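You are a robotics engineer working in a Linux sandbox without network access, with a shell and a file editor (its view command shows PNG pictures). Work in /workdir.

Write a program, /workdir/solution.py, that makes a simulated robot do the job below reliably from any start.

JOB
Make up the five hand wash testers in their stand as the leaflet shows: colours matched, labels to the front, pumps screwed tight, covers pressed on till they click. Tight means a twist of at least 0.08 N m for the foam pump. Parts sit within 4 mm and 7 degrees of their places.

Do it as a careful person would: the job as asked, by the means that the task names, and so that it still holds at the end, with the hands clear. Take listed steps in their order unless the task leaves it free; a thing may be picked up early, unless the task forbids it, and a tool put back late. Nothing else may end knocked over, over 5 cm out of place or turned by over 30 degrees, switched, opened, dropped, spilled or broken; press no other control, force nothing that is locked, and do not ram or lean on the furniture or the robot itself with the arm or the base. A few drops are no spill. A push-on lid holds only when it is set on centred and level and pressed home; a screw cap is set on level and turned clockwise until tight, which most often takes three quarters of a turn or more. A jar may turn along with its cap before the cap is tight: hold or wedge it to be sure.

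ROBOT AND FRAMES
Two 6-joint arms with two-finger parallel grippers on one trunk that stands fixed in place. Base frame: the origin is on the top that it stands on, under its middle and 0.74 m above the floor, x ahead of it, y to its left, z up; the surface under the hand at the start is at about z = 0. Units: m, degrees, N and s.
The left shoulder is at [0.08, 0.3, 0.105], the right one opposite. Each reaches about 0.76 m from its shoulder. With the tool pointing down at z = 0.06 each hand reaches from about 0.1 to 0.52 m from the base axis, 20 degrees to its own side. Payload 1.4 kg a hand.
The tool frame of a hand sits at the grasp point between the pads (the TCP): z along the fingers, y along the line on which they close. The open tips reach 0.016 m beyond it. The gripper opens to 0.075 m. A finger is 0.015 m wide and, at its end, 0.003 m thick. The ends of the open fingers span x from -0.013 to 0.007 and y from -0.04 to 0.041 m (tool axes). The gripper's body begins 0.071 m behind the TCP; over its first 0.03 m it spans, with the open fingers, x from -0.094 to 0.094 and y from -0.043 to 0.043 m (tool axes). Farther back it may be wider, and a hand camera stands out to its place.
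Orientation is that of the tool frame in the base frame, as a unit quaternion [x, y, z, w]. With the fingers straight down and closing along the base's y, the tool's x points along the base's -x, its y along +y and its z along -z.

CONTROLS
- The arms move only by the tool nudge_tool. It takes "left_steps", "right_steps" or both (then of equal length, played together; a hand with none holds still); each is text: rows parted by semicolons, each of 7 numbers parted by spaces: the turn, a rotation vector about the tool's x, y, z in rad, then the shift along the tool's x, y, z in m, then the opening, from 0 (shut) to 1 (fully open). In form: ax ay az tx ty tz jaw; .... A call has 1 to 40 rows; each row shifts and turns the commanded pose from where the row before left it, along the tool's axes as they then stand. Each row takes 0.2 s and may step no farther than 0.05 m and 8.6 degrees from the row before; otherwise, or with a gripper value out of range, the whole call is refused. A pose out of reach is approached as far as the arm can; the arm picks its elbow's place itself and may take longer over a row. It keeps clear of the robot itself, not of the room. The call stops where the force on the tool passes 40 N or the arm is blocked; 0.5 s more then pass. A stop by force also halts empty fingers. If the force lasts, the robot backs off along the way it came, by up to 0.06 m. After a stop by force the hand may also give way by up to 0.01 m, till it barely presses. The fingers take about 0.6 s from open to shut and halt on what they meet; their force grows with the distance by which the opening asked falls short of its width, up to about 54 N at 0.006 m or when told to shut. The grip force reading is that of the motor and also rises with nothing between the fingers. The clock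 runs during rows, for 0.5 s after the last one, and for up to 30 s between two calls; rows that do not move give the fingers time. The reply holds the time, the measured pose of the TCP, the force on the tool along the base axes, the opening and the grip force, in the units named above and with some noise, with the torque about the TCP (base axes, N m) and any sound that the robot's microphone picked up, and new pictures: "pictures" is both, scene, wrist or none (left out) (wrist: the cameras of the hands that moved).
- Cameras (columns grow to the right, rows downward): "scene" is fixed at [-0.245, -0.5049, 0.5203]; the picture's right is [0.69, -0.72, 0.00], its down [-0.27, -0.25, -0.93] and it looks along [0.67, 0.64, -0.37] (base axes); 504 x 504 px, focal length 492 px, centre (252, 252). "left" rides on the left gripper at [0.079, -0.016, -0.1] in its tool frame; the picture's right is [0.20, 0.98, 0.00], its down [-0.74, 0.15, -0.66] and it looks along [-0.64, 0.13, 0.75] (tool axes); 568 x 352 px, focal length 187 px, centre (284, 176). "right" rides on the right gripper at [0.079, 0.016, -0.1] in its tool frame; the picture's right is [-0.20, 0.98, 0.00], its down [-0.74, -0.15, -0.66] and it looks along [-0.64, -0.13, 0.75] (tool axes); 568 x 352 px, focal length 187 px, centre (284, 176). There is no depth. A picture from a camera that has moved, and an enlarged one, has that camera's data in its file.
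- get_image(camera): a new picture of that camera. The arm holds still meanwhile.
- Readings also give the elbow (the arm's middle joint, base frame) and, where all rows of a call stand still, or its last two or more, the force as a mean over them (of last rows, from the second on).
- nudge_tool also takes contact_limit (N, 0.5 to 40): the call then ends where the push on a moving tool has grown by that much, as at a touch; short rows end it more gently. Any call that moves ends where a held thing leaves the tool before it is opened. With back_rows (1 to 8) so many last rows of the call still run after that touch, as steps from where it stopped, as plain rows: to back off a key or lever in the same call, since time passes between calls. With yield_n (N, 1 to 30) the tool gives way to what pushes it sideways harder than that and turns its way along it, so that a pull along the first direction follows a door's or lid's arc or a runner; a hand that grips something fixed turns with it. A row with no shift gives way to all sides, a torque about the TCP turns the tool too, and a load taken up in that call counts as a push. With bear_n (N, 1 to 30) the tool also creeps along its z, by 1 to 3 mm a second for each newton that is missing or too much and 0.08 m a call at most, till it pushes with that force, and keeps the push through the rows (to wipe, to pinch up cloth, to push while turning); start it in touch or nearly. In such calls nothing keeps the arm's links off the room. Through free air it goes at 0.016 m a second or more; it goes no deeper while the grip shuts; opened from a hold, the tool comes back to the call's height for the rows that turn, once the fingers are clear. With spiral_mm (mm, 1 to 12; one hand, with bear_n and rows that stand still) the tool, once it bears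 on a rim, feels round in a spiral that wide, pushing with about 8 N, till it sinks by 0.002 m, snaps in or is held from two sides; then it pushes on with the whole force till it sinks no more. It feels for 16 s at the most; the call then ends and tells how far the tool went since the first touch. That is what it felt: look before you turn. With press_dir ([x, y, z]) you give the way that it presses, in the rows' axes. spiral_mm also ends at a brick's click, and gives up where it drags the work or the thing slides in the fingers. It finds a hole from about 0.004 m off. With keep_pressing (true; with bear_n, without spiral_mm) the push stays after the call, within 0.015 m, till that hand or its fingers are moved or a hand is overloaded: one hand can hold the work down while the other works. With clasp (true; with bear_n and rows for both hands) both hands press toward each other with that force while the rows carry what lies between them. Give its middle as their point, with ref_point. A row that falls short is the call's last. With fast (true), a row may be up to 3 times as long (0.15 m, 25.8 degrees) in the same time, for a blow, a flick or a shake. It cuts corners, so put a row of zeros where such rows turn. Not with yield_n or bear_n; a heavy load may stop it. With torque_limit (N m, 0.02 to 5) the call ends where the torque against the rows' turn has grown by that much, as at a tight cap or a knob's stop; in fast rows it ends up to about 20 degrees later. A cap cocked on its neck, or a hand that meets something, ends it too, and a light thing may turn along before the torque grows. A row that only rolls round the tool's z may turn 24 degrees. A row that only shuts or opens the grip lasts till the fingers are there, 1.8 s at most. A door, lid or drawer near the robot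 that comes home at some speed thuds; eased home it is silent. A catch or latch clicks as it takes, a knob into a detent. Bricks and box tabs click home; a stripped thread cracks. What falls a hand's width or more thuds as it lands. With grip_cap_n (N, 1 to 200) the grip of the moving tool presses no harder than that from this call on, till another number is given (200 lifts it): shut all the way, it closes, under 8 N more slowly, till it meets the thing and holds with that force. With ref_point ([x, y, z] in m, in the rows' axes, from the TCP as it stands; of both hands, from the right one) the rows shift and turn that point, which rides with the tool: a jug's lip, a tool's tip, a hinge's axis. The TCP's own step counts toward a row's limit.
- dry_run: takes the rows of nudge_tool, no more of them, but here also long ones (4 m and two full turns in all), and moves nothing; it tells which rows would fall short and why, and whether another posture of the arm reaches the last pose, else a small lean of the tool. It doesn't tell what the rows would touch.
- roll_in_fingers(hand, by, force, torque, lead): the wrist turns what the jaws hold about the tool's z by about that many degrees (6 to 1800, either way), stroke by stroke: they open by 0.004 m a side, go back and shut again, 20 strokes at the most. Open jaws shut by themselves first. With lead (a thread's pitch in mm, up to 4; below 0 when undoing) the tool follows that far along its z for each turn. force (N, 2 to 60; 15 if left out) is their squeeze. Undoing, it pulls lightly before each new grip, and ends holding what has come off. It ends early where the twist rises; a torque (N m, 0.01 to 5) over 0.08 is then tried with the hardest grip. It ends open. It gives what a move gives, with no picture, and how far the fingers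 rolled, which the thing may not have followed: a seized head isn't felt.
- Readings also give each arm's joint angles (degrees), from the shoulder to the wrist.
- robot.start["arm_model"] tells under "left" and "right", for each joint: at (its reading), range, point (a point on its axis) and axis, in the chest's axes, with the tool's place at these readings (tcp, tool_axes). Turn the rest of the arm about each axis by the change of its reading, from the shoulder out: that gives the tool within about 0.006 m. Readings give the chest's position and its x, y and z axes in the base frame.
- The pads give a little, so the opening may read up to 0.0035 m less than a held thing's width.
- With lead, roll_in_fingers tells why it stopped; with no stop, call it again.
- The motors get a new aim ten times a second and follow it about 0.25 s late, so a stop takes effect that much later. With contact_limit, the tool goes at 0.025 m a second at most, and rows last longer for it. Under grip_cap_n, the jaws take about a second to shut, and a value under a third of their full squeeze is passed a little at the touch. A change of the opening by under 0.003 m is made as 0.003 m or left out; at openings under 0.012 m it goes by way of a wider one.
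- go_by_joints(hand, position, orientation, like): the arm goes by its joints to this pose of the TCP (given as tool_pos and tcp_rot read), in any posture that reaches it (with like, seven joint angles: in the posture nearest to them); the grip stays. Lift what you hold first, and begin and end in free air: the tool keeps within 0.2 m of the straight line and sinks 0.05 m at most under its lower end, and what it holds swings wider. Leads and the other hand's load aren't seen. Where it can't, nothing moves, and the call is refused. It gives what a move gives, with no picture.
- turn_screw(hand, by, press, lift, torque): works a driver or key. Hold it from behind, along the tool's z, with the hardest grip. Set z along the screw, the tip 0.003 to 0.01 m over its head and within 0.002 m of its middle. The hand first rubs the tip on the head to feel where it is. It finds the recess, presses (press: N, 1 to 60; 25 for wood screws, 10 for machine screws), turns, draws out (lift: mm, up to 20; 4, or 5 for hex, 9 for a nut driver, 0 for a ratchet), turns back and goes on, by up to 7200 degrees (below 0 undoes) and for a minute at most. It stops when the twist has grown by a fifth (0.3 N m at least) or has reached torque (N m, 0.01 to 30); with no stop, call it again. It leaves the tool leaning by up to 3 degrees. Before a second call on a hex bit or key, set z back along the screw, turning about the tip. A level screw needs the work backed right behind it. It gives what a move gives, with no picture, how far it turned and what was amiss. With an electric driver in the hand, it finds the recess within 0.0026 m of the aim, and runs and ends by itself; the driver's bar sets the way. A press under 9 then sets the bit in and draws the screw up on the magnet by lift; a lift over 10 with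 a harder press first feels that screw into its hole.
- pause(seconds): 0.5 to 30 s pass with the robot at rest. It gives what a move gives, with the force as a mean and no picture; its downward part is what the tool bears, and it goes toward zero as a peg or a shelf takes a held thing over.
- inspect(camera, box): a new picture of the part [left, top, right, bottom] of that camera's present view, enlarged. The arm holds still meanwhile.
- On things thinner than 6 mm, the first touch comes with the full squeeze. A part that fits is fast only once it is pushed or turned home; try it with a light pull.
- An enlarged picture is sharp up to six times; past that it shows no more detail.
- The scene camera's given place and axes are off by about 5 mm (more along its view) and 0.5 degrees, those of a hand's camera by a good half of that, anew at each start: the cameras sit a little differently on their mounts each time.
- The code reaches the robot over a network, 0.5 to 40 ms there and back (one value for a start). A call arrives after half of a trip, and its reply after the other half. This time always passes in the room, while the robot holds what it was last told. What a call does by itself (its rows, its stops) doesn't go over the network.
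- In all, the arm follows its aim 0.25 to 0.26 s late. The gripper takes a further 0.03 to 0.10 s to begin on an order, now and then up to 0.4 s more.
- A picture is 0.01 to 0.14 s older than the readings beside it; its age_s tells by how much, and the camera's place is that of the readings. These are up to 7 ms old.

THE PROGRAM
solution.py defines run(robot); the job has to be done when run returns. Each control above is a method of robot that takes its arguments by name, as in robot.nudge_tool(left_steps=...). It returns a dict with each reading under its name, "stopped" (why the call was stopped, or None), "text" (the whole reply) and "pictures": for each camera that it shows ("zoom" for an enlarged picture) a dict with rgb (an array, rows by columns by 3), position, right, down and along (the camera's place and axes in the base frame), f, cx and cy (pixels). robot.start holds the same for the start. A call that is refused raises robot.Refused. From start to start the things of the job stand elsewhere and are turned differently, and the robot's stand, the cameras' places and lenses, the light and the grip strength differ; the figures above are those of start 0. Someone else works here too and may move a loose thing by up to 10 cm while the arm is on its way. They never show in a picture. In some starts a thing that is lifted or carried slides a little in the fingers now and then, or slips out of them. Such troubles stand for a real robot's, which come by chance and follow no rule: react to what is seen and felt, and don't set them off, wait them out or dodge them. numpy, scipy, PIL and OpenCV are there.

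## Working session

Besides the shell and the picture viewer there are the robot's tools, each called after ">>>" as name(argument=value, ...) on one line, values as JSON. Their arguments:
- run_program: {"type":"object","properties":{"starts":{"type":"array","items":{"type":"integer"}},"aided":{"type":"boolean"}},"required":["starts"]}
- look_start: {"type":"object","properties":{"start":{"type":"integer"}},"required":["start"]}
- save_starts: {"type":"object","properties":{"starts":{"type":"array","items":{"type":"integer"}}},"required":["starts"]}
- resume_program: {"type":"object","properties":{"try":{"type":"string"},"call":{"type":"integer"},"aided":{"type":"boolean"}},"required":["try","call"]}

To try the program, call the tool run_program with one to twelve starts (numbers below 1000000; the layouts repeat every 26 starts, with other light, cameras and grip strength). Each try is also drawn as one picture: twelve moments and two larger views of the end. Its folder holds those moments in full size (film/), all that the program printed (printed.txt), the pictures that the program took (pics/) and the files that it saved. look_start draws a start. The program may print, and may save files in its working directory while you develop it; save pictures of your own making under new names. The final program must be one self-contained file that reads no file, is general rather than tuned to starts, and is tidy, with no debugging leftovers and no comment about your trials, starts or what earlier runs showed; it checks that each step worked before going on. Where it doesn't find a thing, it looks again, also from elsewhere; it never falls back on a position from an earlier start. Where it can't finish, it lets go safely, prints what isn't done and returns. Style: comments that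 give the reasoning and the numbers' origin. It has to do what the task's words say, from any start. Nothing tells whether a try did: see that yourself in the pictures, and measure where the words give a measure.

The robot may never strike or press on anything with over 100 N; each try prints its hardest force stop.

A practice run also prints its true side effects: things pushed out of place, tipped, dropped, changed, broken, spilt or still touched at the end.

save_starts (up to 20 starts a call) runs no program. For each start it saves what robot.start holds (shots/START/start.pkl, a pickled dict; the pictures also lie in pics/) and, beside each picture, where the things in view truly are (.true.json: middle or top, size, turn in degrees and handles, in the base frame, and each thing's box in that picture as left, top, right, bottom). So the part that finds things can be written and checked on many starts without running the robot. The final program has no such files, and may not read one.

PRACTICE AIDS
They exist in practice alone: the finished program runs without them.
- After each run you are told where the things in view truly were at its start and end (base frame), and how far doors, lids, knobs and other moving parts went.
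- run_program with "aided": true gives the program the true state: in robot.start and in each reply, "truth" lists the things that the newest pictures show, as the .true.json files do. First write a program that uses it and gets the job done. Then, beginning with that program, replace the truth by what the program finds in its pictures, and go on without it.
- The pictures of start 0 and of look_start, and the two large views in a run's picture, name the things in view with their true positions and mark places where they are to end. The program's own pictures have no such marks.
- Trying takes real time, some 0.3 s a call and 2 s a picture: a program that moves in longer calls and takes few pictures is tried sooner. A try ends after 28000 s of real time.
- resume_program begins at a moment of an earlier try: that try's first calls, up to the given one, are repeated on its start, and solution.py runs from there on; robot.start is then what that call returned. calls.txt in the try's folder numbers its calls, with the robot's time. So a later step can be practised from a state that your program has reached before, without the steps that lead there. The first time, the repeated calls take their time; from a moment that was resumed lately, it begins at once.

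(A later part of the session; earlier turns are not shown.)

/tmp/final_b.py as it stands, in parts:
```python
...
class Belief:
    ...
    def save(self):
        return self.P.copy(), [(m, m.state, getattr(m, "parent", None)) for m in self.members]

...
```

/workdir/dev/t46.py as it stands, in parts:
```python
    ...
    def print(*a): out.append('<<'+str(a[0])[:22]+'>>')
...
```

>>> run_program(starts=[1090,1091,1092,1093,1094,1095,1096,1097,1098,1099])

```text
start 1090: the program ran to its end; ended at 1464 s after 1122 calls; force stops 0; side effects: none; picture: runs/056_start1090/film.png
truly, at the start (base frame, m): tester stand middle [0.285, 0.07, 0.017], turned -90.0 degrees; tester bottle middle [0.155, 0.072, 0.044], turned 131.0 degrees; tester bottle middle [0.532, 0.332, 0.044], turned -71.0 degrees; tester bottle middle [0.365, -0.146, 0.044], turned -52.0 degrees; tester bottle middle [0.449, 0.272, 0.044], turned -166.0 degrees; tester bottle middle [0.487, 0.202, 0.044], turned -103.0 degrees; foam pump middle [0.455, -0.028, 0.065], turned -89.0 degrees; pump cover middle [0.362, 0.234, 0.017], turned 124.0 degrees; foam pump middle [0.458, -0.225, 0.022], turned 143.0 degrees; pump cover middle [0.353, 0.046, 0.017], turned 89.0 degrees; foam pump middle [0.454, 0.022, 0.065], turned 11.0 degrees; pump cover middle [0.327, 0.317, 0.017], turned 99.0 degrees; foam pump middle [0.456, -0.078, 0.065], turned 61.0 degrees; pump cover middle [0.409, 0.094, 0.017], turned 77.0 degrees; foam pump middle [0.457, -0.128, 0.065], turned 111.0 degrees; pump cover middle [0.31, 0.379, 0.017], turned 90.0 degrees
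truly, at the end (base frame, m): tester stand middle [0.285, 0.07, 0.017], turned -90.0 degrees; tester bottle middle [0.286, 0.222, 0.052], turned -90.0 degrees; tester bottle middle [0.286, 0.145, 0.052], turned -90.0 degrees; tester bottle middle [0.285, 0.07, 0.052], turned -90.0 degrees; tester bottle middle [0.285, -0.006, 0.052], turned -89.0 degrees; tester bottle middle [0.286, -0.083, 0.052], turned -90.0 degrees; foam pump middle [0.286, 0.222, 0.075], turned -121.0 degrees; pump cover middle [0.286, 0.222, 0.116], turned 135.0 degrees; foam pump middle [0.286, 0.145, 0.075], turned -115.0 degrees; pump cover middle [0.286, 0.145, 0.116], turned 126.0 degrees; foam pump middle [0.285, 0.07, 0.075], turned -1.0 degrees; pump cover middle [0.285, 0.07, 0.116], turned 83.0 degrees; foam pump middle [0.285, -0.006, 0.075], turned 76.0 degrees; pump cover middle [0.285, -0.006, 0.116], turned 81.0 degrees; foam pump middle [0.286, -0.083, 0.075], turned 65.0 degrees; pump cover middle [0.286, -0.083, 0.116], turned 24.0 degrees
All five testers are made up.

start 1091: the program ran to its end; ended at 1525 s after 1202 calls; force stops 0; side effects: none; picture: runs/056_start1091/film.png
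truly, at the start (base frame, m): tester stand middle [0.285, 0.12, 0.017], turned -90.0 degrees; tester bottle middle [0.371, 0.084, 0.044], turned 49.0 degrees; tester bottle middle [0.441, 0.349, 0.044], turned 23.0 degrees; tester bottle middle [0.137, 0.155, 0.044], turned -72.0 degrees; tester bottle middle [0.63, 0.381, 0.044], turned 29.0 degrees; tester bottle middle [0.186, 0.316, 0.044], turned 26.0 degrees; foam pump middle [0.456, 0.016, 0.065], turned -90.0 degrees; pump cover middle [0.438, 0.277, 0.017], turned 66.0 degrees; foam pump middle [0.455, -0.134, 0.065], turned -40.0 degrees; pump cover middle [0.448, 0.153, 0.017], turned -122.0 degrees; foam pump middle [0.456, 0.066, 0.065], turned 10.0 degrees; pump cover middle [0.354, 0.323, 0.017], turned 101.0 degrees; foam pump middle [0.455, -0.034, 0.065], turned 60.0 degrees; pump cover middle [0.384, 0.2, 0.017], turned 66.0 degrees; foam pump middle [0.455, -0.084, 0.065], turned 110.0 degrees; pump cover middle [0.462, 0.416, 0.017], turned 19.0 degrees
truly, at the end (base frame, m): tester stand middle [0.285, 0.12, 0.017], turned -90.0 degrees; tester bottle middle [0.285, 0.272, 0.052], turned -89.0 degrees; tester bottle middle [0.285, 0.195, 0.052], turned -90.0 degrees; tester bottle middle [0.286, 0.12, 0.052], turned -90.0 degrees; tester bottle middle [0.286, 0.045, 0.052], turned -90.0 degrees; tester bottle middle [0.285, -0.032, 0.052], turned -89.0 degrees; foam pump middle [0.285, 0.272, 0.075], turned -153.0 degrees; pump cover middle [0.285, 0.272, 0.116], turned 61.0 degrees; foam pump middle [0.285, 0.195, 0.075], turned -56.0 degrees; pump cover middle [0.285, 0.195, 0.116], turned 146.0 degrees; foam pump middle [0.286, 0.12, 0.075], turned 13.0 degrees; pump cover middle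 [0.286, 0.12, 0.116], turned 55.0 degrees; foam pump middle [0.286, 0.045, 0.075], turned 81.0 degrees; pump cover middle [0.286, 0.045, 0.116], turned 96.0 degrees; foam pump middle [0.285, -0.032, 0.075], turned 141.0 degrees; pump cover middle [0.285, -0.032, 0.116], turned -68.0 degrees
the rack has been moved
the yellow cover is not as it was
All five testers are made up.

start 1092: the program ran to its end; ended at 1440 s after 1191 calls; force stops 0; side effects: none; picture: runs/056_start1092/film.png
truly, at the start (base frame, m): tester stand middle [0.286, 0.166, 0.017], turned -97.0 degrees; tester bottle middle [0.444, 0.204, 0.044], turned -13.0 degrees; tester bottle middle [0.251, 0.459, 0.044], turned 131.0 degrees; tester bottle middle [0.442, 0.346, 0.044], turned 136.0 degrees; tester bottle middle [0.46, 0.452, 0.044], turned 71.0 degrees; tester bottle middle [0.529, 0.442, 0.044], turned -170.0 degrees; foam pump middle [0.425, 0.03, 0.065], turned -98.0 degrees; pump cover middle [0.381, 0.318, 0.017], turned 85.0 degrees; foam pump middle [0.405, -0.119, 0.065], turned -48.0 degrees; pump cover middle [0.429, 0.264, 0.017], turned 111.0 degrees; foam pump middle [0.432, 0.079, 0.065], turned 2.0 degrees; pump cover middle [0.396, 0.422, 0.017], turned 76.0 degrees; foam pump middle [0.418, -0.02, 0.065], turned 52.0 degrees; pump cover middle [0.416, 0.145, 0.017], turned 96.0 degrees; foam pump middle [0.411, -0.069, 0.065], turned 102.0 degrees; pump cover middle [0.349, 0.492, 0.017], turned -128.0 degrees
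truly, at the end (base frame, m): tester stand middle [0.286, 0.166, 0.017], turned -97.0 degrees; tester bottle middle [0.304, 0.316, 0.052], turned -97.0 degrees; tester bottle middle [0.296, 0.241, 0.052], turned -97.0 degrees; tester bottle middle [0.287, 0.165, 0.052], turned -97.0 degrees; tester bottle middle [0.278, 0.09, 0.052], turned -96.0 degrees; tester bottle middle [0.268, 0.016, 0.052], turned -97.0 degrees; foam pump middle [0.304, 0.316, 0.075], turned 64.0 degrees; pump cover middle [0.304, 0.316, 0.116], turned 116.0 degrees; foam pump middle [0.296, 0.241, 0.075], turned -136.0 degrees; pump cover middle [0.296, 0.241, 0.116], turned 51.0 degrees; foam pump middle [0.287, 0.165, 0.075], turned -79.0 degrees; pump cover middle [0.287, 0.165, 0.116], turned 45.0 degrees; foam pump middle [0.278, 0.09, 0.075], turned 43.0 degrees; pump cover middle [0.278, 0.09, 0.116], turned -20.0 degrees; foam pump middle [0.268, 0.016, 0.075], turned 125.0 degrees; pump cover middle [0.268, 0.016, 0.116], turned -20.0 degrees
All five testers are made up.

start 1093: the program ran to its end; ended at 1490 s after 1178 calls; force stops 0; side effects: none; picture: runs/056_start1093/film.png
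truly, at the start (base frame, m): tester stand middle [0.319, 0.051, 0.017], turned -91.0 degrees; tester bottle middle [0.502, 0.119, 0.044], turned -78.0 degrees; tester bottle middle [0.495, 0.298, 0.044], turned 12.0 degrees; tester bottle middle [0.241, 0.229, 0.044], turned 2.0 degrees; tester bottle middle [0.512, 0.225, 0.044], turned 94.0 degrees; tester bottle middle [0.419, -0.004, 0.044], turned 155.0 degrees; foam pump middle [0.5, -0.055, 0.065], turned -90.0 degrees; pump cover middle [0.445, 0.229, 0.017], turned 79.0 degrees; foam pump middle [0.512, -0.261, 0.022], turned -121.0 degrees; pump cover middle [0.431, 0.163, 0.017], turned 105.0 degrees; foam pump middle [0.5, -0.005, 0.065], turned 10.0 degrees; pump cover middle [0.431, 0.298, 0.017], turned 105.0 degrees; foam pump middle [0.5, -0.105, 0.065], turned 60.0 degrees; pump cover middle [0.427, 0.086, 0.017], turned -153.0 degrees; foam pump middle [0.5, -0.155, 0.065], turned 110.0 degrees; pump cover middle [0.332, 0.387, 0.017], turned -160.0 degrees
truly, at the end (base frame, m): tester stand middle [0.319, 0.051, 0.017], turned -91.0 degrees; tester bottle middle [0.321, 0.203, 0.052], turned -90.0 degrees; tester bottle middle [0.319, 0.127, 0.052], turned -90.0 degrees; tester bottle middle [0.318, 0.05, 0.052], turned -91.0 degrees; tester bottle middle [0.318, -0.025, 0.052], turned -92.0 degrees; tester bottle middle [0.317, -0.1, 0.052], turned -91.0 degrees; foam pump middle [0.321, 0.203, 0.075], turned -120.0 degrees; pump cover middle [0.321, 0.203, 0.116], turned 82.0 degrees; foam pump middle [0.319, 0.127, 0.075], turned 120.0 degrees; pump cover middle [0.319, 0.127, 0.116], turned 34.0 degrees; foam pump middle [0.318, 0.05, 0.075], turned -39.0 degrees; pump cover middle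 [0.318, 0.05, 0.116], turned -5.0 degrees; foam pump middle [0.318, -0.025, 0.075], turned 90.0 degrees; pump cover middle [0.318, -0.025, 0.116], turned -131.0 degrees; foam pump middle [0.317, -0.1, 0.075], turned 126.0 degrees; pump cover middle [0.317, -0.1, 0.116], turned 66.0 degrees
the yellow cover is not as it was
All five testers are made up.

start 1094: the program ran to its end; ended at 1539 s after 1235 calls; force stops 0; side effects: none; picture: runs/056_start1094/film.png
truly, at the start (base frame, m): tester stand middle [0.239, 0.097, 0.017], turned -93.0 degrees; tester bottle middle [0.531, 0.359, 0.044], turned 148.0 degrees; tester bottle middle [0.422, 0.091, 0.044], turned -129.0 degrees; tester bottle middle [0.48, -0.197, 0.044], turned -22.0 degrees; tester bottle middle [0.442, 0.365, 0.044], turned -85.0 degrees; tester bottle middle [0.424, 0.165, 0.044], turned 29.0 degrees; foam pump middle [0.4, -0.055, 0.065], turned -90.0 degrees; pump cover middle [0.332, 0.232, 0.017], turned 116.0 degrees; foam pump middle [0.406, -0.272, 0.022], turned -173.0 degrees; pump cover middle [0.359, 0.152, 0.017], turned 87.0 degrees; foam pump middle [0.4, -0.005, 0.065], turned 10.0 degrees; pump cover middle [0.403, 0.228, 0.017], turned 91.0 degrees; foam pump middle [0.4, -0.105, 0.065], turned 60.0 degrees; pump cover middle [0.318, 0.063, 0.017], turned 90.0 degrees; foam pump middle [0.4, -0.155, 0.065], turned 110.0 degrees; pump cover middle [0.338, 0.329, 0.017], turned 107.0 degrees
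truly, at the end (base frame, m): tester stand middle [0.239, 0.097, 0.017], turned -93.0 degrees; tester bottle middle [0.247, 0.249, 0.052], turned -94.0 degrees; tester bottle middle [0.243, 0.173, 0.052], turned -93.0 degrees; tester bottle middle [0.24, 0.096, 0.052], turned -93.0 degrees; tester bottle middle [0.235, 0.021, 0.052], turned -93.0 degrees; tester bottle middle [0.231, -0.056, 0.052], turned -92.0 degrees; foam pump middle [0.247, 0.249, 0.075], turned -75.0 degrees; pump cover middle [0.247, 0.249, 0.116], turned 164.0 degrees; foam pump middle [0.243, 0.173, 0.075], turned -153.0 degrees; pump cover middle [0.243, 0.173, 0.116], turned 118.0 degrees; foam pump middle [0.24, 0.096, 0.075], turned -83.0 degrees; pump cover middle [0.24, 0.096, 0.116], turned 30.0 degrees; foam pump middle [0.235, 0.021, 0.075], turned -31.0 degrees; pump cover middle [0.235, 0.021, 0.116], turned 8.0 degrees; foam pump middle [0.231, -0.056, 0.075], turned 118.0 degrees; pump cover middle [0.231, -0.056, 0.116], turned 72.0 degrees
All five testers are made up.

start 1095: the program ran to its end; ended at 1367 s after 1059 calls; force stops 0; side effects: none; picture: runs/056_start1095/film.png
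truly, at the start (base frame, m): tester stand middle [0.196, 0.067, 0.017], turned -90.0 degrees; tester bottle middle [0.361, 0.172, 0.044], turned -175.0 degrees; tester bottle middle [0.366, 0.368, 0.044], turned 177.0 degrees; tester bottle middle [0.222, -0.221, 0.044], turned -145.0 degrees; tester bottle middle [0.48, 0.376, 0.044], turned -154.0 degrees; tester bottle middle [0.352, 0.299, 0.044], turned 166.0 degrees; foam pump middle [0.364, -0.059, 0.065], turned -95.0 degrees; pump cover middle [0.339, 0.227, 0.017], turned 108.0 degrees; foam pump middle [0.352, -0.208, 0.065], turned -44.0 degrees; pump cover middle [0.317, 0.121, 0.017], turned 86.0 degrees; foam pump middle [0.368, -0.009, 0.065], turned 5.0 degrees; pump cover middle [0.27, 0.272, 0.017], turned 85.0 degrees; foam pump middle [0.36, -0.109, 0.065], turned 55.0 degrees; pump cover middle [0.273, -0.012, 0.017], turned 125.0 degrees; foam pump middle [0.356, -0.159, 0.065], turned 105.0 degrees; pump cover middle [0.286, 0.333, 0.017], turned 76.0 degrees
truly, at the end (base frame, m): tester stand middle [0.196, 0.067, 0.017], turned -90.0 degrees; tester bottle middle [0.197, 0.219, 0.052], turned -91.0 degrees; tester bottle middle [0.196, 0.142, 0.052], turned -91.0 degrees; tester bottle middle [0.195, 0.067, 0.052], turned -90.0 degrees; tester bottle middle [0.196, -0.009, 0.052], turned -90.0 degrees; tester bottle middle [0.195, -0.086, 0.052], turned -90.0 degrees; foam pump middle [0.197, 0.219, 0.075], turned -180.0 degrees; pump cover middle [0.197, 0.219, 0.116], turned 56.0 degrees; foam pump middle [0.196, 0.142, 0.075], turned -1.0 degrees; pump cover middle [0.196, 0.142, 0.116], turned -2.0 degrees; foam pump middle [0.195, 0.067, 0.075], turned -27.0 degrees; pump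 cover middle [0.195, 0.067, 0.116], turned -52.0 degrees; foam pump middle [0.196, -0.009, 0.075], turned 82.0 degrees; pump cover middle [0.196, -0.009, 0.116], turned 133.0 degrees; foam pump middle [0.195, -0.086, 0.075], turned 131.0 degrees; pump cover middle [0.195, -0.086, 0.116], turned 51.0 degrees
All five testers are made up.

start 1096: the program ran to its end; ended at 1591 s after 1273 calls; force stops 0; side effects: none; picture: runs/056_start1096/film.png
truly, at the start (base frame, m): tester stand middle [0.249, 0.087, 0.017], turned -97.0 degrees; tester bottle middle [0.263, -0.159, 0.044], turned -173.0 degrees; tester bottle middle [0.2, 0.365, 0.044], turned 74.0 degrees; tester bottle middle [0.363, 0.034, 0.044], turned -50.0 degrees; tester bottle middle [0.438, 0.257, 0.044], turned 76.0 degrees; tester bottle middle [0.465, 0.165, 0.044], turned 156.0 degrees; foam pump middle [0.453, -0.02, 0.065], turned -90.0 degrees; pump cover middle [0.362, 0.231, 0.017], turned -143.0 degrees; foam pump middle [0.473, -0.208, 0.022], turned 53.0 degrees; pump cover middle [0.437, 0.099, 0.017], turned 88.0 degrees; foam pump middle [0.453, 0.03, 0.065], turned 10.0 degrees; pump cover middle [0.384, 0.341, 0.017], turned 101.0 degrees; foam pump middle [0.453, -0.07, 0.065], turned 60.0 degrees; pump cover middle [0.397, 0.154, 0.017], turned 102.0 degrees; foam pump middle [0.453, -0.12, 0.065], turned 110.0 degrees; pump cover middle [0.499, 0.383, 0.017], turned 52.0 degrees
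truly, at the end (base frame, m): tester stand middle [0.249, 0.087, 0.017], turned -97.0 degrees; tester bottle middle [0.266, 0.237, 0.052], turned -96.0 degrees; tester bottle middle [0.258, 0.162, 0.052], turned -97.0 degrees; tester bottle middle [0.248, 0.086, 0.052], turned -97.0 degrees; tester bottle middle [0.24, 0.012, 0.052], turned -97.0 degrees; tester bottle middle [0.231, -0.064, 0.052], turned -98.0 degrees; foam pump middle [0.266, 0.237, 0.075], turned -138.0 degrees; pump cover middle [0.266, 0.237, 0.116], turned -129.0 degrees; foam pump middle [0.258, 0.162, 0.075], turned -78.0 degrees; pump cover middle [0.258, 0.162, 0.116], turned 114.0 degrees; foam pump middle [0.248, 0.086, 0.075], turned 5.0 degrees; pump cover middle [0.248, 0.086, 0.116], turned 49.0 degrees; foam pump middle [0.24, 0.012, 0.075], turned 64.0 degrees; pump cover middle [0.24, 0.012, 0.116], turned 145.0 degrees; foam pump middle [0.231, -0.064, 0.075], turned 162.0 degrees; pump cover middle [0.231, -0.064, 0.116], turned -15.0 degrees
All five testers are made up.

start 1097: the program ran to its end; ended at 1391 s after 1132 calls; force stops 0; side effects: none; picture: runs/056_start1097/film.png
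truly, at the start (base frame, m): tester stand middle [0.221, 0.167, 0.017], turned -82.0 degrees; tester bottle middle [0.322, 0.031, 0.044], turned -83.0 degrees; tester bottle middle [0.408, 0.476, 0.044], turned 136.0 degrees; tester bottle middle [0.422, 0.212, 0.044], turned 159.0 degrees; tester bottle middle [0.39, 0.401, 0.044], turned 122.0 degrees; tester bottle middle [0.258, 0.41, 0.044], turned 110.0 degrees; foam pump middle [0.408, 0.051, 0.065], turned -90.0 degrees; pump cover middle [0.393, 0.309, 0.017], turned 66.0 degrees; foam pump middle [0.407, -0.169, 0.022], turned -126.0 degrees; pump cover middle [0.357, 0.24, 0.017], turned 78.0 degrees; foam pump middle [0.408, 0.101, 0.065], turned 10.0 degrees; pump cover middle [0.333, 0.332, 0.017], turned 72.0 degrees; foam pump middle [0.409, 0.001, 0.065], turned 60.0 degrees; pump cover middle [0.341, 0.182, 0.017], turned 56.0 degrees; foam pump middle [0.409, -0.049, 0.065], turned 110.0 degrees; pump cover middle [0.322, 0.495, 0.017], turned -103.0 degrees
truly, at the end (base frame, m): tester stand middle [0.221, 0.167, 0.017], turned -82.0 degrees; tester bottle middle [0.2, 0.317, 0.052], turned -81.0 degrees; tester bottle middle [0.21, 0.242, 0.052], turned -81.0 degrees; tester bottle middle [0.221, 0.167, 0.052], turned -81.0 degrees; tester bottle middle [0.231, 0.092, 0.052], turned -82.0 degrees; tester bottle middle [0.241, 0.017, 0.052], turned -82.0 degrees; foam pump middle [0.2, 0.317, 0.075], turned -46.0 degrees; pump cover middle [0.2, 0.317, 0.116], turned 85.0 degrees; foam pump middle [0.21, 0.242, 0.075], turned 133.0 degrees; pump cover middle [0.21, 0.242, 0.116], turned 85.0 degrees; foam pump middle [0.221, 0.167, 0.075], turned 13.0 degrees; pump cover middle [0.221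, 0.167, 0.116], turned 2.0 degrees; foam pump middle [0.231, 0.092, 0.075], turned 42.0 degrees; pump cover middle [0.231, 0.092, 0.116], turned -51.0 degrees; foam pump middle [0.241, 0.017, 0.075], turned 123.0 degrees; pump cover middle [0.241, 0.017, 0.116], turned 112.0 degrees
All five testers are made up.

start 1098: the program ran to its end; ended at 1531 s after 1196 calls; force stops 0; side effects: none; picture: runs/056_start1098/film.png
truly, at the start (base frame, m): tester stand middle [0.234, 0.054, 0.017], turned -83.0 degrees; tester bottle middle [0.217, 0.361, 0.044], turned -32.0 degrees; tester bottle middle [0.318, 0.417, 0.044], turned 29.0 degrees; tester bottle middle [0.498, -0.235, 0.044], turned 16.0 degrees; tester bottle middle [0.424, 0.187, 0.044], turned 158.0 degrees; tester bottle middle [0.455, 0.349, 0.044], turned 171.0 degrees; foam pump middle [0.4, -0.055, 0.065], turned -90.0 degrees; pump cover middle [0.437, 0.12, 0.017], turned 119.0 degrees; foam pump middle [0.382, -0.286, 0.022], turned -133.0 degrees; pump cover middle [0.331, 0.139, 0.017], turned 107.0 degrees; foam pump middle [0.4, -0.005, 0.065], turned 10.0 degrees; pump cover middle [0.445, 0.263, 0.017], turned 86.0 degrees; foam pump middle [0.4, -0.105, 0.065], turned 60.0 degrees; pump cover middle [0.341, 0.068, 0.017], turned 82.0 degrees; foam pump middle [0.4, -0.155, 0.065], turned 110.0 degrees; pump cover middle [0.32, 0.338, 0.017], turned 71.0 degrees
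truly, at the end (base frame, m): tester stand middle [0.234, 0.054, 0.017], turned -83.0 degrees; tester bottle middle [0.215, 0.204, 0.052], turned -82.0 degrees; tester bottle middle [0.224, 0.129, 0.052], turned -84.0 degrees; tester bottle middle [0.234, 0.053, 0.052], turned -82.0 degrees; tester bottle middle [0.243, -0.022, 0.052], turned -82.0 degrees; tester bottle middle [0.253, -0.097, 0.052], turned -83.0 degrees; foam pump middle [0.215, 0.204, 0.075], turned -94.0 degrees; pump cover middle [0.215, 0.204, 0.116], turned 94.0 degrees; foam pump middle [0.224, 0.129, 0.075], turned -135.0 degrees; pump cover middle [0.224, 0.129, 0.116], turned 116.0 degrees; foam pump middle [0.234, 0.053, 0.075], turned 13.0 degrees; pump cover middle [0.234, 0.053, 0.116], turned 43.0 degrees; foam pump middle [0.243, -0.022, 0.075], turned 99.0 degrees; pump cover middle [0.243, -0.022, 0.116], turned 105.0 degrees; foam pump middle [0.253, -0.097, 0.075], turned 127.0 degrees; pump cover middle [0.253, -0.097, 0.116], turned -21.0 degrees
the rack has been moved
All five testers are made up.

start 1099: the program ran to its end; ended at 1421 s after 1169 calls; force stops 0; side effects: none; picture: runs/056_start1099/film.png
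truly, at the start (base frame, m): tester stand middle [0.246, 0.131, 0.017], turned -97.0 degrees; tester bottle middle [0.341, 0.048, 0.044], turned -94.0 degrees; tester bottle middle [0.538, 0.435, 0.044], turned 147.0 degrees; tester bottle middle [0.436, 0.237, 0.044], turned 81.0 degrees; tester bottle middle [0.45, 0.374, 0.044], turned 176.0 degrees; foam pump middle [0.431, 0.001, 0.065], turned -89.0 degrees; pump cover middle [0.375, 0.267, 0.017], turned 92.0 degrees; foam pump middle [0.433, -0.149, 0.065], turned -39.0 degrees; pump cover middle [0.451, 0.136, 0.017], turned 119.0 degrees; foam pump middle [0.43, 0.051, 0.065], turned 11.0 degrees; pump cover middle [0.303, 0.405, 0.017], turned 110.0 degrees; foam pump middle [0.432, -0.049, 0.065], turned 61.0 degrees; pump cover middle [0.367, 0.149, 0.017], turned 86.0 degrees; foam pump middle [0.433, -0.099, 0.065], turned 111.0 degrees; pump cover middle [0.38, 0.339, 0.017], turned -28.0 degrees; figure nine tile middle [0.406, -0.306, 0.032], turned -90.0 degrees
truly, at the end (base frame, m): tester stand middle [0.246, 0.131, 0.017], turned -97.0 degrees; tester bottle middle [0.263, 0.282, 0.052], turned -97.0 degrees; tester bottle middle [0.255, 0.206, 0.052], turned -97.0 degrees; tester bottle middle [0.246, 0.131, 0.052], turned -96.0 degrees; tester bottle middle [0.237, 0.055, 0.052], turned -97.0 degrees; tester bottle middle [0.228, -0.019, 0.052], turned -96.0 degrees; foam pump middle [0.263, 0.282, 0.075], turned 8.0 degrees; pump cover middle [0.263, 0.282, 0.116], turned 128.0 degrees; foam pump middle [0.255, 0.206, 0.075], turned -42.0 degrees; pump cover middle [0.255, 0.206, 0.116], turned 109.0 degrees; foam pump middle [0.246, 0.131, 0.075], turned -14.0 degrees; pump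 cover middle [0.246, 0.131, 0.116], turned 81.0 degrees; foam pump middle [0.237, 0.055, 0.075], turned 57.0 degrees; pump cover middle [0.237, 0.055, 0.116], turned -17.0 degrees; foam pump middle [0.228, -0.019, 0.075], turned 111.0 degrees; pump cover middle [0.228, -0.019, 0.116], turned -86.0 degrees
All five testers are made up.
```

```bash
cd /workdir && cmp solution.py /tmp/final_b.py && echo same; ls runs/056_start1090 runs/056_start1090/film; cat > dev/ends.py <<'EOF'
import sys,glob
from PIL import Image,ImageDraw
runs=sorted(glob.glob(f'/workdir/runs/{sys.argv[1]}_start*'))
ims=[]
for r in runs:
    im=Image.open(sorted(glob.glob(r+'/film/11_*.png'))[0]).convert('RGB'); im=im.resize((480,480*im.height//im.width)); ImageDraw.Draw(im).text((5,5),r[-4:],fill=(255,0,0)); ims.append(im)
w,h=ims[0].size; n=4; M=Image.new('RGB',(w*n,h*((len(ims)+n-1)//n)))
for i,im in enumerate(ims): M.paste(im,(w*(i%n),h*(i//n)))
M.save('/workdir/dev/m.png'); print(M.size)
EOF
python3 dev/ends.py 056
```

```text
same
runs/056_start1090:
calls.txt
film
film.png
pics
printed.txt
solution.py

runs/056_start1090/film:
00_0s.png
01_40s.png
02_110s.png
03_165s.png
04_235s.png
05_328s.png
06_516s.png
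07_712s.png
08_884s.png
09_1037s.png
10_1282s.png
11_1464s.png
(1920, 900)
```

View /workdir/dev/m.png

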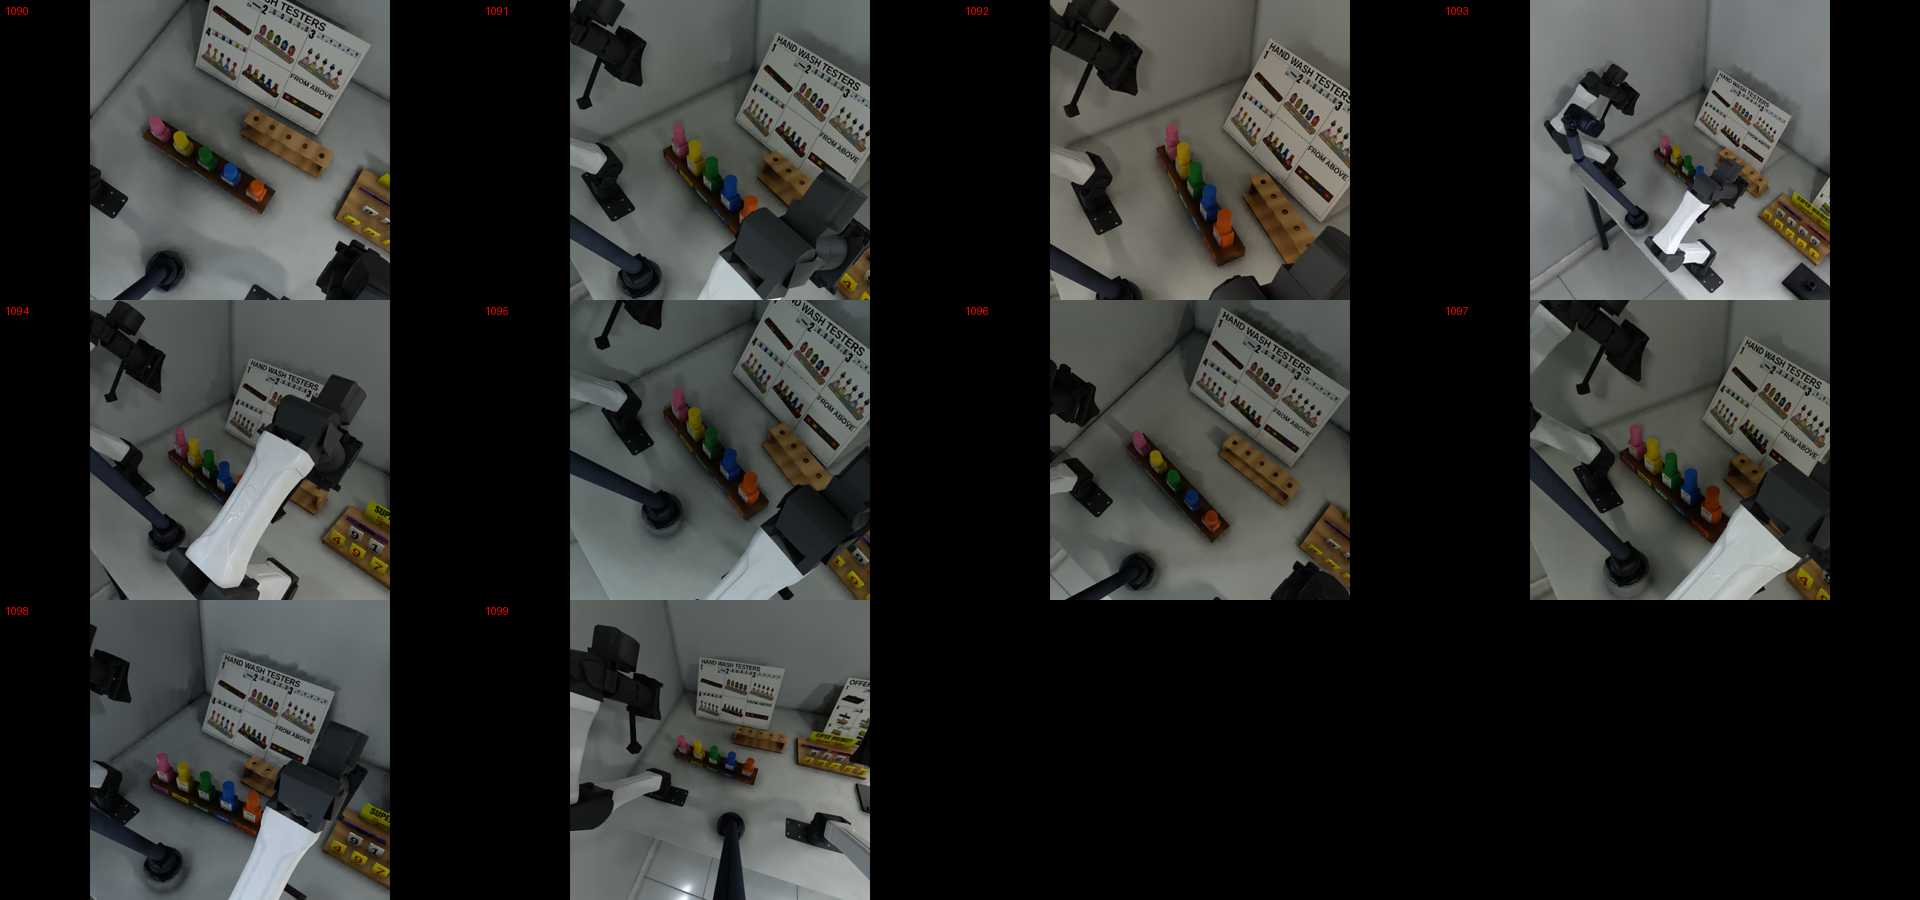

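>>> run_program(starts=[1100,1101,1102,1103,1104,1105])

```text
start 1100: the program ran to its end; ended at 1492 s after 1161 calls; force stops 0; side effects: none; picture: runs/057_start1100/film.png
truly, at the start (base frame, m): tester stand middle [0.302, 0.087, 0.017], turned -95.0 degrees; tester bottle middle [0.52, 0.146, 0.044], turned -98.0 degrees; tester bottle middle [0.508, 0.381, 0.044], turned -173.0 degrees; tester bottle middle [0.479, 0.086, 0.044], turned 3.0 degrees; tester bottle middle [0.496, 0.246, 0.044], turned -102.0 degrees; tester bottle middle [0.298, 0.342, 0.044], turned 10.0 degrees; foam pump middle [0.5, -0.055, 0.065], turned -90.0 degrees; pump cover middle [0.398, 0.222, 0.017], turned 108.0 degrees; foam pump middle [0.496, -0.268, 0.017], turned -122.0 degrees; pump cover middle [0.408, 0.14, 0.017], turned 105.0 degrees; foam pump middle [0.5, -0.005, 0.065], turned 10.0 degrees; pump cover middle [0.379, 0.352, 0.017], turned 55.0 degrees; foam pump middle [0.5, -0.105, 0.065], turned 60.0 degrees; pump cover middle [0.388, 0.08, 0.017], turned 171.0 degrees; foam pump middle [0.5, -0.155, 0.065], turned 110.0 degrees; pump cover middle [0.436, 0.336, 0.017], turned 86.0 degrees
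truly, at the end (base frame, m): tester stand middle [0.302, 0.087, 0.017], turned -95.0 degrees; tester bottle middle [0.315, 0.238, 0.052], turned -95.0 degrees; tester bottle middle [0.309, 0.163, 0.052], turned -95.0 degrees; tester bottle middle [0.302, 0.086, 0.052], turned -95.0 degrees; tester bottle middle [0.295, 0.012, 0.052], turned -95.0 degrees; tester bottle middle [0.288, -0.064, 0.052], turned -95.0 degrees; foam pump middle [0.315, 0.238, 0.075], turned -144.0 degrees; pump cover middle [0.315, 0.238, 0.116], turned 13.0 degrees; foam pump middle [0.309, 0.163, 0.075], turned 161.0 degrees; pump cover middle [0.309, 0.163, 0.116], turned 21.0 degrees; foam pump middle [0.302, 0.086, 0.075], turned -15.0 degrees; pump cover middle [0.302, 0.086, 0.116], turned 29.0 degrees; foam pump middle [0.295, 0.012, 0.075], turned 85.0 degrees; pump cover middle [0.295, 0.012, 0.116], turned -153.0 degrees; foam pump middle [0.288, -0.064, 0.075], turned 147.0 degrees; pump cover middle [0.288, -0.064, 0.116], turned -11.0 degrees
the pink cover is not as it was
All five testers are made up.

start 1101: the program ran to its end; ended at 1625 s after 1168 calls; force stops 0; side effects: none; picture: runs/057_start1101/film.png
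truly, at the start (base frame, m): tester stand middle [0.153, 0.031, 0.017], turned -95.0 degrees; tester bottle middle [0.362, 0.189, 0.044], turned -78.0 degrees; tester bottle middle [0.368, 0.378, 0.044], turned 106.0 degrees; tester bottle middle [0.259, -0.016, 0.044], turned 34.0 degrees; tester bottle middle [0.524, 0.372, 0.044], turned -10.0 degrees; tester bottle middle [0.171, 0.326, 0.044], turned -73.0 degrees; foam pump middle [0.357, -0.062, 0.065], turned -91.0 degrees; pump cover middle [0.257, 0.233, 0.017], turned 110.0 degrees; foam pump middle [0.363, -0.254, 0.022], turned 138.0 degrees; pump cover middle [0.264, 0.153, 0.017], turned 111.0 degrees; foam pump middle [0.358, -0.012, 0.065], turned 9.0 degrees; pump cover middle [0.354, 0.275, 0.017], turned 91.0 degrees; foam pump middle [0.356, -0.112, 0.065], turned 59.0 degrees; pump cover middle [0.252, 0.092, 0.017], turned 76.0 degrees; foam pump middle [0.355, -0.162, 0.065], turned 109.0 degrees; pump cover middle [0.3, 0.37, 0.017], turned 82.0 degrees
truly, at the end (base frame, m): tester stand middle [0.153, 0.031, 0.017], turned -95.0 degrees; tester bottle middle [0.165, 0.183, 0.052], turned -93.0 degrees; tester bottle middle [0.16, 0.108, 0.052], turned -96.0 degrees; tester bottle middle [0.154, 0.032, 0.052], turned -95.0 degrees; tester bottle middle [0.147, -0.044, 0.052], turned -94.0 degrees; tester bottle middle [0.142, -0.12, 0.052], turned -95.0 degrees; foam pump middle [0.165, 0.183, 0.075], turned 173.0 degrees; pump cover middle [0.165, 0.183, 0.116], turned 137.0 degrees; foam pump middle [0.16, 0.108, 0.075], turned -85.0 degrees; pump cover middle [0.16, 0.108, 0.116], turned 103.0 degrees; foam pump middle [0.154, 0.032, 0.075], turned 9.0 degrees; pump cover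 middle [0.154, 0.032, 0.116], turned -72.0 degrees; foam pump middle [0.147, -0.044, 0.075], turned 65.0 degrees; pump cover middle [0.147, -0.044, 0.116], turned 76.0 degrees; foam pump middle [0.142, -0.12, 0.075], turned 124.0 degrees; pump cover middle [0.142, -0.12, 0.116], turned -134.0 degrees
the left arm would come too near the robot itself
All five testers are made up.

start 1102: the program ran to its end; ended at 1550 s after 1257 calls; force stops 0; side effects: none; picture: runs/057_start1102/film.png
truly, at the start (base frame, m): tester stand middle [0.335, 0.07, 0.017], turned -90.0 degrees; tester bottle middle [0.499, 0.081, 0.044], turned -169.0 degrees; tester bottle middle [0.414, 0.368, 0.044], turned -2.0 degrees; tester bottle middle [0.227, 0.019, 0.044], turned 11.0 degrees; tester bottle middle [0.524, 0.197, 0.044], turned -115.0 degrees; tester bottle middle [0.484, 0.367, 0.044], turned -137.0 degrees; foam pump middle [0.445, -0.072, 0.065], turned -90.0 degrees; pump cover middle [0.465, 0.235, 0.017], turned 94.0 degrees; foam pump middle [0.444, -0.222, 0.065], turned -40.0 degrees; pump cover middle [0.455, 0.15, 0.017], turned 79.0 degrees; foam pump middle [0.445, -0.022, 0.065], turned 10.0 degrees; pump cover middle [0.339, 0.323, 0.017], turned 58.0 degrees; foam pump middle [0.445, -0.122, 0.065], turned 60.0 degrees; pump cover middle [0.439, 0.044, 0.017], turned 12.0 degrees; foam pump middle [0.444, -0.172, 0.065], turned 110.0 degrees; pump cover middle [0.28, 0.365, 0.017], turned 107.0 degrees
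truly, at the end (base frame, m): tester stand middle [0.335, 0.07, 0.017], turned -90.0 degrees; tester bottle middle [0.335, 0.221, 0.052], turned -90.0 degrees; tester bottle middle [0.335, 0.147, 0.052], turned -90.0 degrees; tester bottle middle [0.335, 0.07, 0.052], turned -89.0 degrees; tester bottle middle [0.334, -0.007, 0.052], turned -90.0 degrees; tester bottle middle [0.335, -0.081, 0.052], turned -90.0 degrees; foam pump middle [0.335, 0.221, 0.075], turned -92.0 degrees; pump cover middle [0.335, 0.221, 0.116], turned 107.0 degrees; foam pump middle [0.335, 0.147, 0.075], turned -44.0 degrees; pump cover middle [0.335, 0.147, 0.116], turned 117.0 degrees; foam pump middle [0.335, 0.07, 0.075], turned 27.0 degrees; pump cover middle [0.335, 0.07, 0.116], turned -22.0 degrees; foam pump middle [0.334, -0.007, 0.075], turned -89.0 degrees; pump cover middle [0.334, -0.007, 0.116], turned 59.0 degrees; foam pump middle [0.335, -0.081, 0.075], turned 157.0 degrees; pump cover middle [0.335, -0.081, 0.116], turned 42.0 degrees
All five testers are made up.

start 1103: the program ran to its end; ended at 1537 s after 1185 calls; force stops 0; side effects: none; picture: runs/057_start1103/film.png
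truly, at the start (base frame, m): tester stand middle [0.302, 0.144, 0.017], turned -88.0 degrees; tester bottle middle [0.441, 0.41, 0.044], turned 119.0 degrees; tester bottle middle [0.187, 0.401, 0.044], turned 112.0 degrees; tester bottle middle [0.165, 0.065, 0.044], turned 40.0 degrees; tester bottle middle [0.549, 0.399, 0.044], turned 121.0 degrees; tester bottle middle [0.461, 0.277, 0.044], turned 83.0 degrees; foam pump middle [0.457, -0.012, 0.065], turned -92.0 degrees; pump cover middle [0.383, 0.265, 0.017], turned 71.0 degrees; foam pump middle [0.451, -0.209, 0.022], turned 134.0 degrees; pump cover middle [0.473, 0.156, 0.017], turned 41.0 degrees; foam pump middle [0.459, 0.038, 0.065], turned 8.0 degrees; pump cover middle [0.402, 0.323, 0.017], turned 74.0 degrees; foam pump middle [0.455, -0.062, 0.065], turned 58.0 degrees; pump cover middle [0.41, 0.103, 0.017], turned 87.0 degrees; foam pump middle [0.453, -0.112, 0.065], turned 108.0 degrees; pump cover middle [0.273, 0.447, 0.017], turned 97.0 degrees
truly, at the end (base frame, m): tester stand middle [0.302, 0.144, 0.017], turned -88.0 degrees; tester bottle middle [0.296, 0.295, 0.052], turned -88.0 degrees; tester bottle middle [0.299, 0.22, 0.052], turned -88.0 degrees; tester bottle middle [0.302, 0.143, 0.052], turned -88.0 degrees; tester bottle middle [0.306, 0.068, 0.052], turned -88.0 degrees; tester bottle middle [0.309, -0.008, 0.052], turned -88.0 degrees; foam pump middle [0.296, 0.295, 0.075], turned -179.0 degrees; pump cover middle [0.296, 0.295, 0.116], turned 4.0 degrees; foam pump middle [0.299, 0.22, 0.075], turned -137.0 degrees; pump cover middle [0.299, 0.22, 0.116], turned 71.0 degrees; foam pump middle [0.302, 0.143, 0.075], turned -56.0 degrees; pump cover middle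 [0.302, 0.143, 0.116], turned -24.0 degrees; foam pump middle [0.306, 0.068, 0.075], turned 72.0 degrees; pump cover middle [0.306, 0.068, 0.116], turned 128.0 degrees; foam pump middle [0.309, -0.008, 0.075], turned 126.0 degrees; pump cover middle [0.309, -0.008, 0.116], turned -47.0 degrees
All five testers are made up.

start 1104: the program ran to its end; ended at 1534 s after 1280 calls; force stops 0; side effects: none; picture: runs/057_start1104/film.png
truly, at the start (base frame, m): tester stand middle [0.308, 0.076, 0.017], turned -86.0 degrees; tester bottle middle [0.605, 0.388, 0.044], turned -131.0 degrees; tester bottle middle [0.337, 0.364, 0.044], turned 57.0 degrees; tester bottle middle [0.508, 0.108, 0.044], turned 34.0 degrees; tester bottle middle [0.488, 0.31, 0.044], turned -1.0 degrees; tester bottle middle [0.506, 0.189, 0.044], turned -65.0 degrees; foam pump middle [0.456, -0.065, 0.065], turned -97.0 degrees; pump cover middle [0.398, 0.223, 0.017], turned -23.0 degrees; foam pump middle [0.438, -0.214, 0.065], turned -47.0 degrees; pump cover middle [0.446, 0.166, 0.017], turned 77.0 degrees; foam pump middle [0.462, -0.016, 0.065], turned 3.0 degrees; pump cover middle [0.507, 0.256, 0.017], turned 80.0 degrees; foam pump middle [0.45, -0.115, 0.065], turned 53.0 degrees; pump cover middle [0.397, 0.087, 0.017], turned -24.0 degrees; foam pump middle [0.444, -0.165, 0.065], turned 103.0 degrees; pump cover middle [0.393, 0.282, 0.017], turned 103.0 degrees
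truly, at the end (base frame, m): tester stand middle [0.308, 0.076, 0.017], turned -86.0 degrees; tester bottle middle [0.296, 0.227, 0.052], turned -86.0 degrees; tester bottle middle [0.301, 0.152, 0.052], turned -86.0 degrees; tester bottle middle [0.307, 0.076, 0.052], turned -86.0 degrees; tester bottle middle [0.314, 0.001, 0.052], turned -86.0 degrees; tester bottle middle [0.319, -0.075, 0.052], turned -84.0 degrees; foam pump middle [0.296, 0.227, 0.075], turned -67.0 degrees; pump cover middle [0.296, 0.227, 0.116], turned -95.0 degrees; foam pump middle [0.301, 0.152, 0.075], turned -144.0 degrees; pump cover middle [0.301, 0.152, 0.116], turned 77.0 degrees; foam pump middle [0.307, 0.076, 0.075], turned -27.0 degrees; pump cover middle [0.307, 0.076, 0.116], turned -7.0 degrees; foam pump middle [0.314, 0.001, 0.075], turned 78.0 degrees; pump cover middle [0.314, 0.001, 0.116], turned 83.0 degrees; foam pump middle [0.319, -0.075, 0.075], turned 122.0 degrees; pump cover middle [0.319, -0.075, 0.116], turned 90.0 degrees
the left arm was held up
something is in the left hand's way
something is in the left hand's way
All five testers are made up.

start 1105: the program ran to its end; ended at 1630 s after 1282 calls; force stops 0; side effects: none; picture: runs/057_start1105/film.png
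truly, at the start (base frame, m): tester stand middle [0.288, 0.056, 0.017], turned -78.0 degrees; tester bottle middle [0.559, 0.341, 0.044], turned 144.0 degrees; tester bottle middle [0.42, 0.41, 0.044], turned -84.0 degrees; tester bottle middle [0.489, 0.199, 0.044], turned 112.0 degrees; tester bottle middle [0.487, 0.31, 0.044], turned 90.0 degrees; tester bottle middle [0.263, 0.355, 0.044], turned -14.0 degrees; foam pump middle [0.442, -0.078, 0.065], turned -78.0 degrees; pump cover middle [0.399, 0.231, 0.017], turned 94.0 degrees; pump cover middle [0.4, 0.115, 0.017], turned 75.0 degrees; foam pump middle [0.511, 0.083, 0.022], turned 62.0 degrees; pump cover middle [0.388, 0.3, 0.017], turned 96.0 degrees; foam pump middle [0.452, -0.127, 0.065], turned 72.0 degrees; pump cover middle [0.434, 0.047, 0.017], turned -40.0 degrees; foam pump middle [0.463, -0.176, 0.065], turned 122.0 degrees; pump cover middle [0.354, 0.382, 0.017], turned 81.0 degrees; figure four tile middle [0.41, -0.328, 0.032], turned -90.0 degrees
truly, at the end (base frame, m): tester stand middle [0.288, 0.055, 0.017], turned -78.0 degrees; tester bottle middle [0.256, 0.204, 0.052], turned -78.0 degrees; tester bottle middle [0.272, 0.13, 0.052], turned -77.0 degrees; tester bottle middle [0.289, 0.056, 0.052], turned -78.0 degrees; tester bottle middle [0.304, -0.018, 0.052], turned -78.0 degrees; tester bottle middle [0.321, -0.093, 0.052], turned -78.0 degrees; foam pump middle [0.256, 0.204, 0.075], turned -86.0 degrees; pump cover middle [0.256, 0.204, 0.116], turned 87.0 degrees; foam pump middle [0.272, 0.13, 0.075], turned 121.0 degrees; pump cover middle [0.272, 0.13, 0.116], turned 76.0 degrees; foam pump middle [0.289, 0.056, 0.075], turned -123.0 degrees; pump cover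 middle [0.289, 0.056, 0.116], turned 128.0 degrees; foam pump middle [0.304, -0.018, 0.075], turned 101.0 degrees; pump cover middle [0.304, -0.018, 0.116], turned -7.0 degrees; foam pump middle [0.321, -0.093, 0.075], turned -87.0 degrees; pump cover middle [0.321, -0.093, 0.116], turned 15.0 degrees
the right arm was held up
All five testers are made up.
```

```bash
cd /workdir && cmp solution.py /tmp/final_b.py && echo same; sed -i "s/im=im.resize((480,480\*im.height\/\/im.width))/im=im.crop(im.getbbox()).resize((480,480))/; s/n=4;/n=3 if len(ims)<7 else 4;/" dev/ends.py && python3 dev/ends.py 057
```

```text
same
(1440, 960)
```

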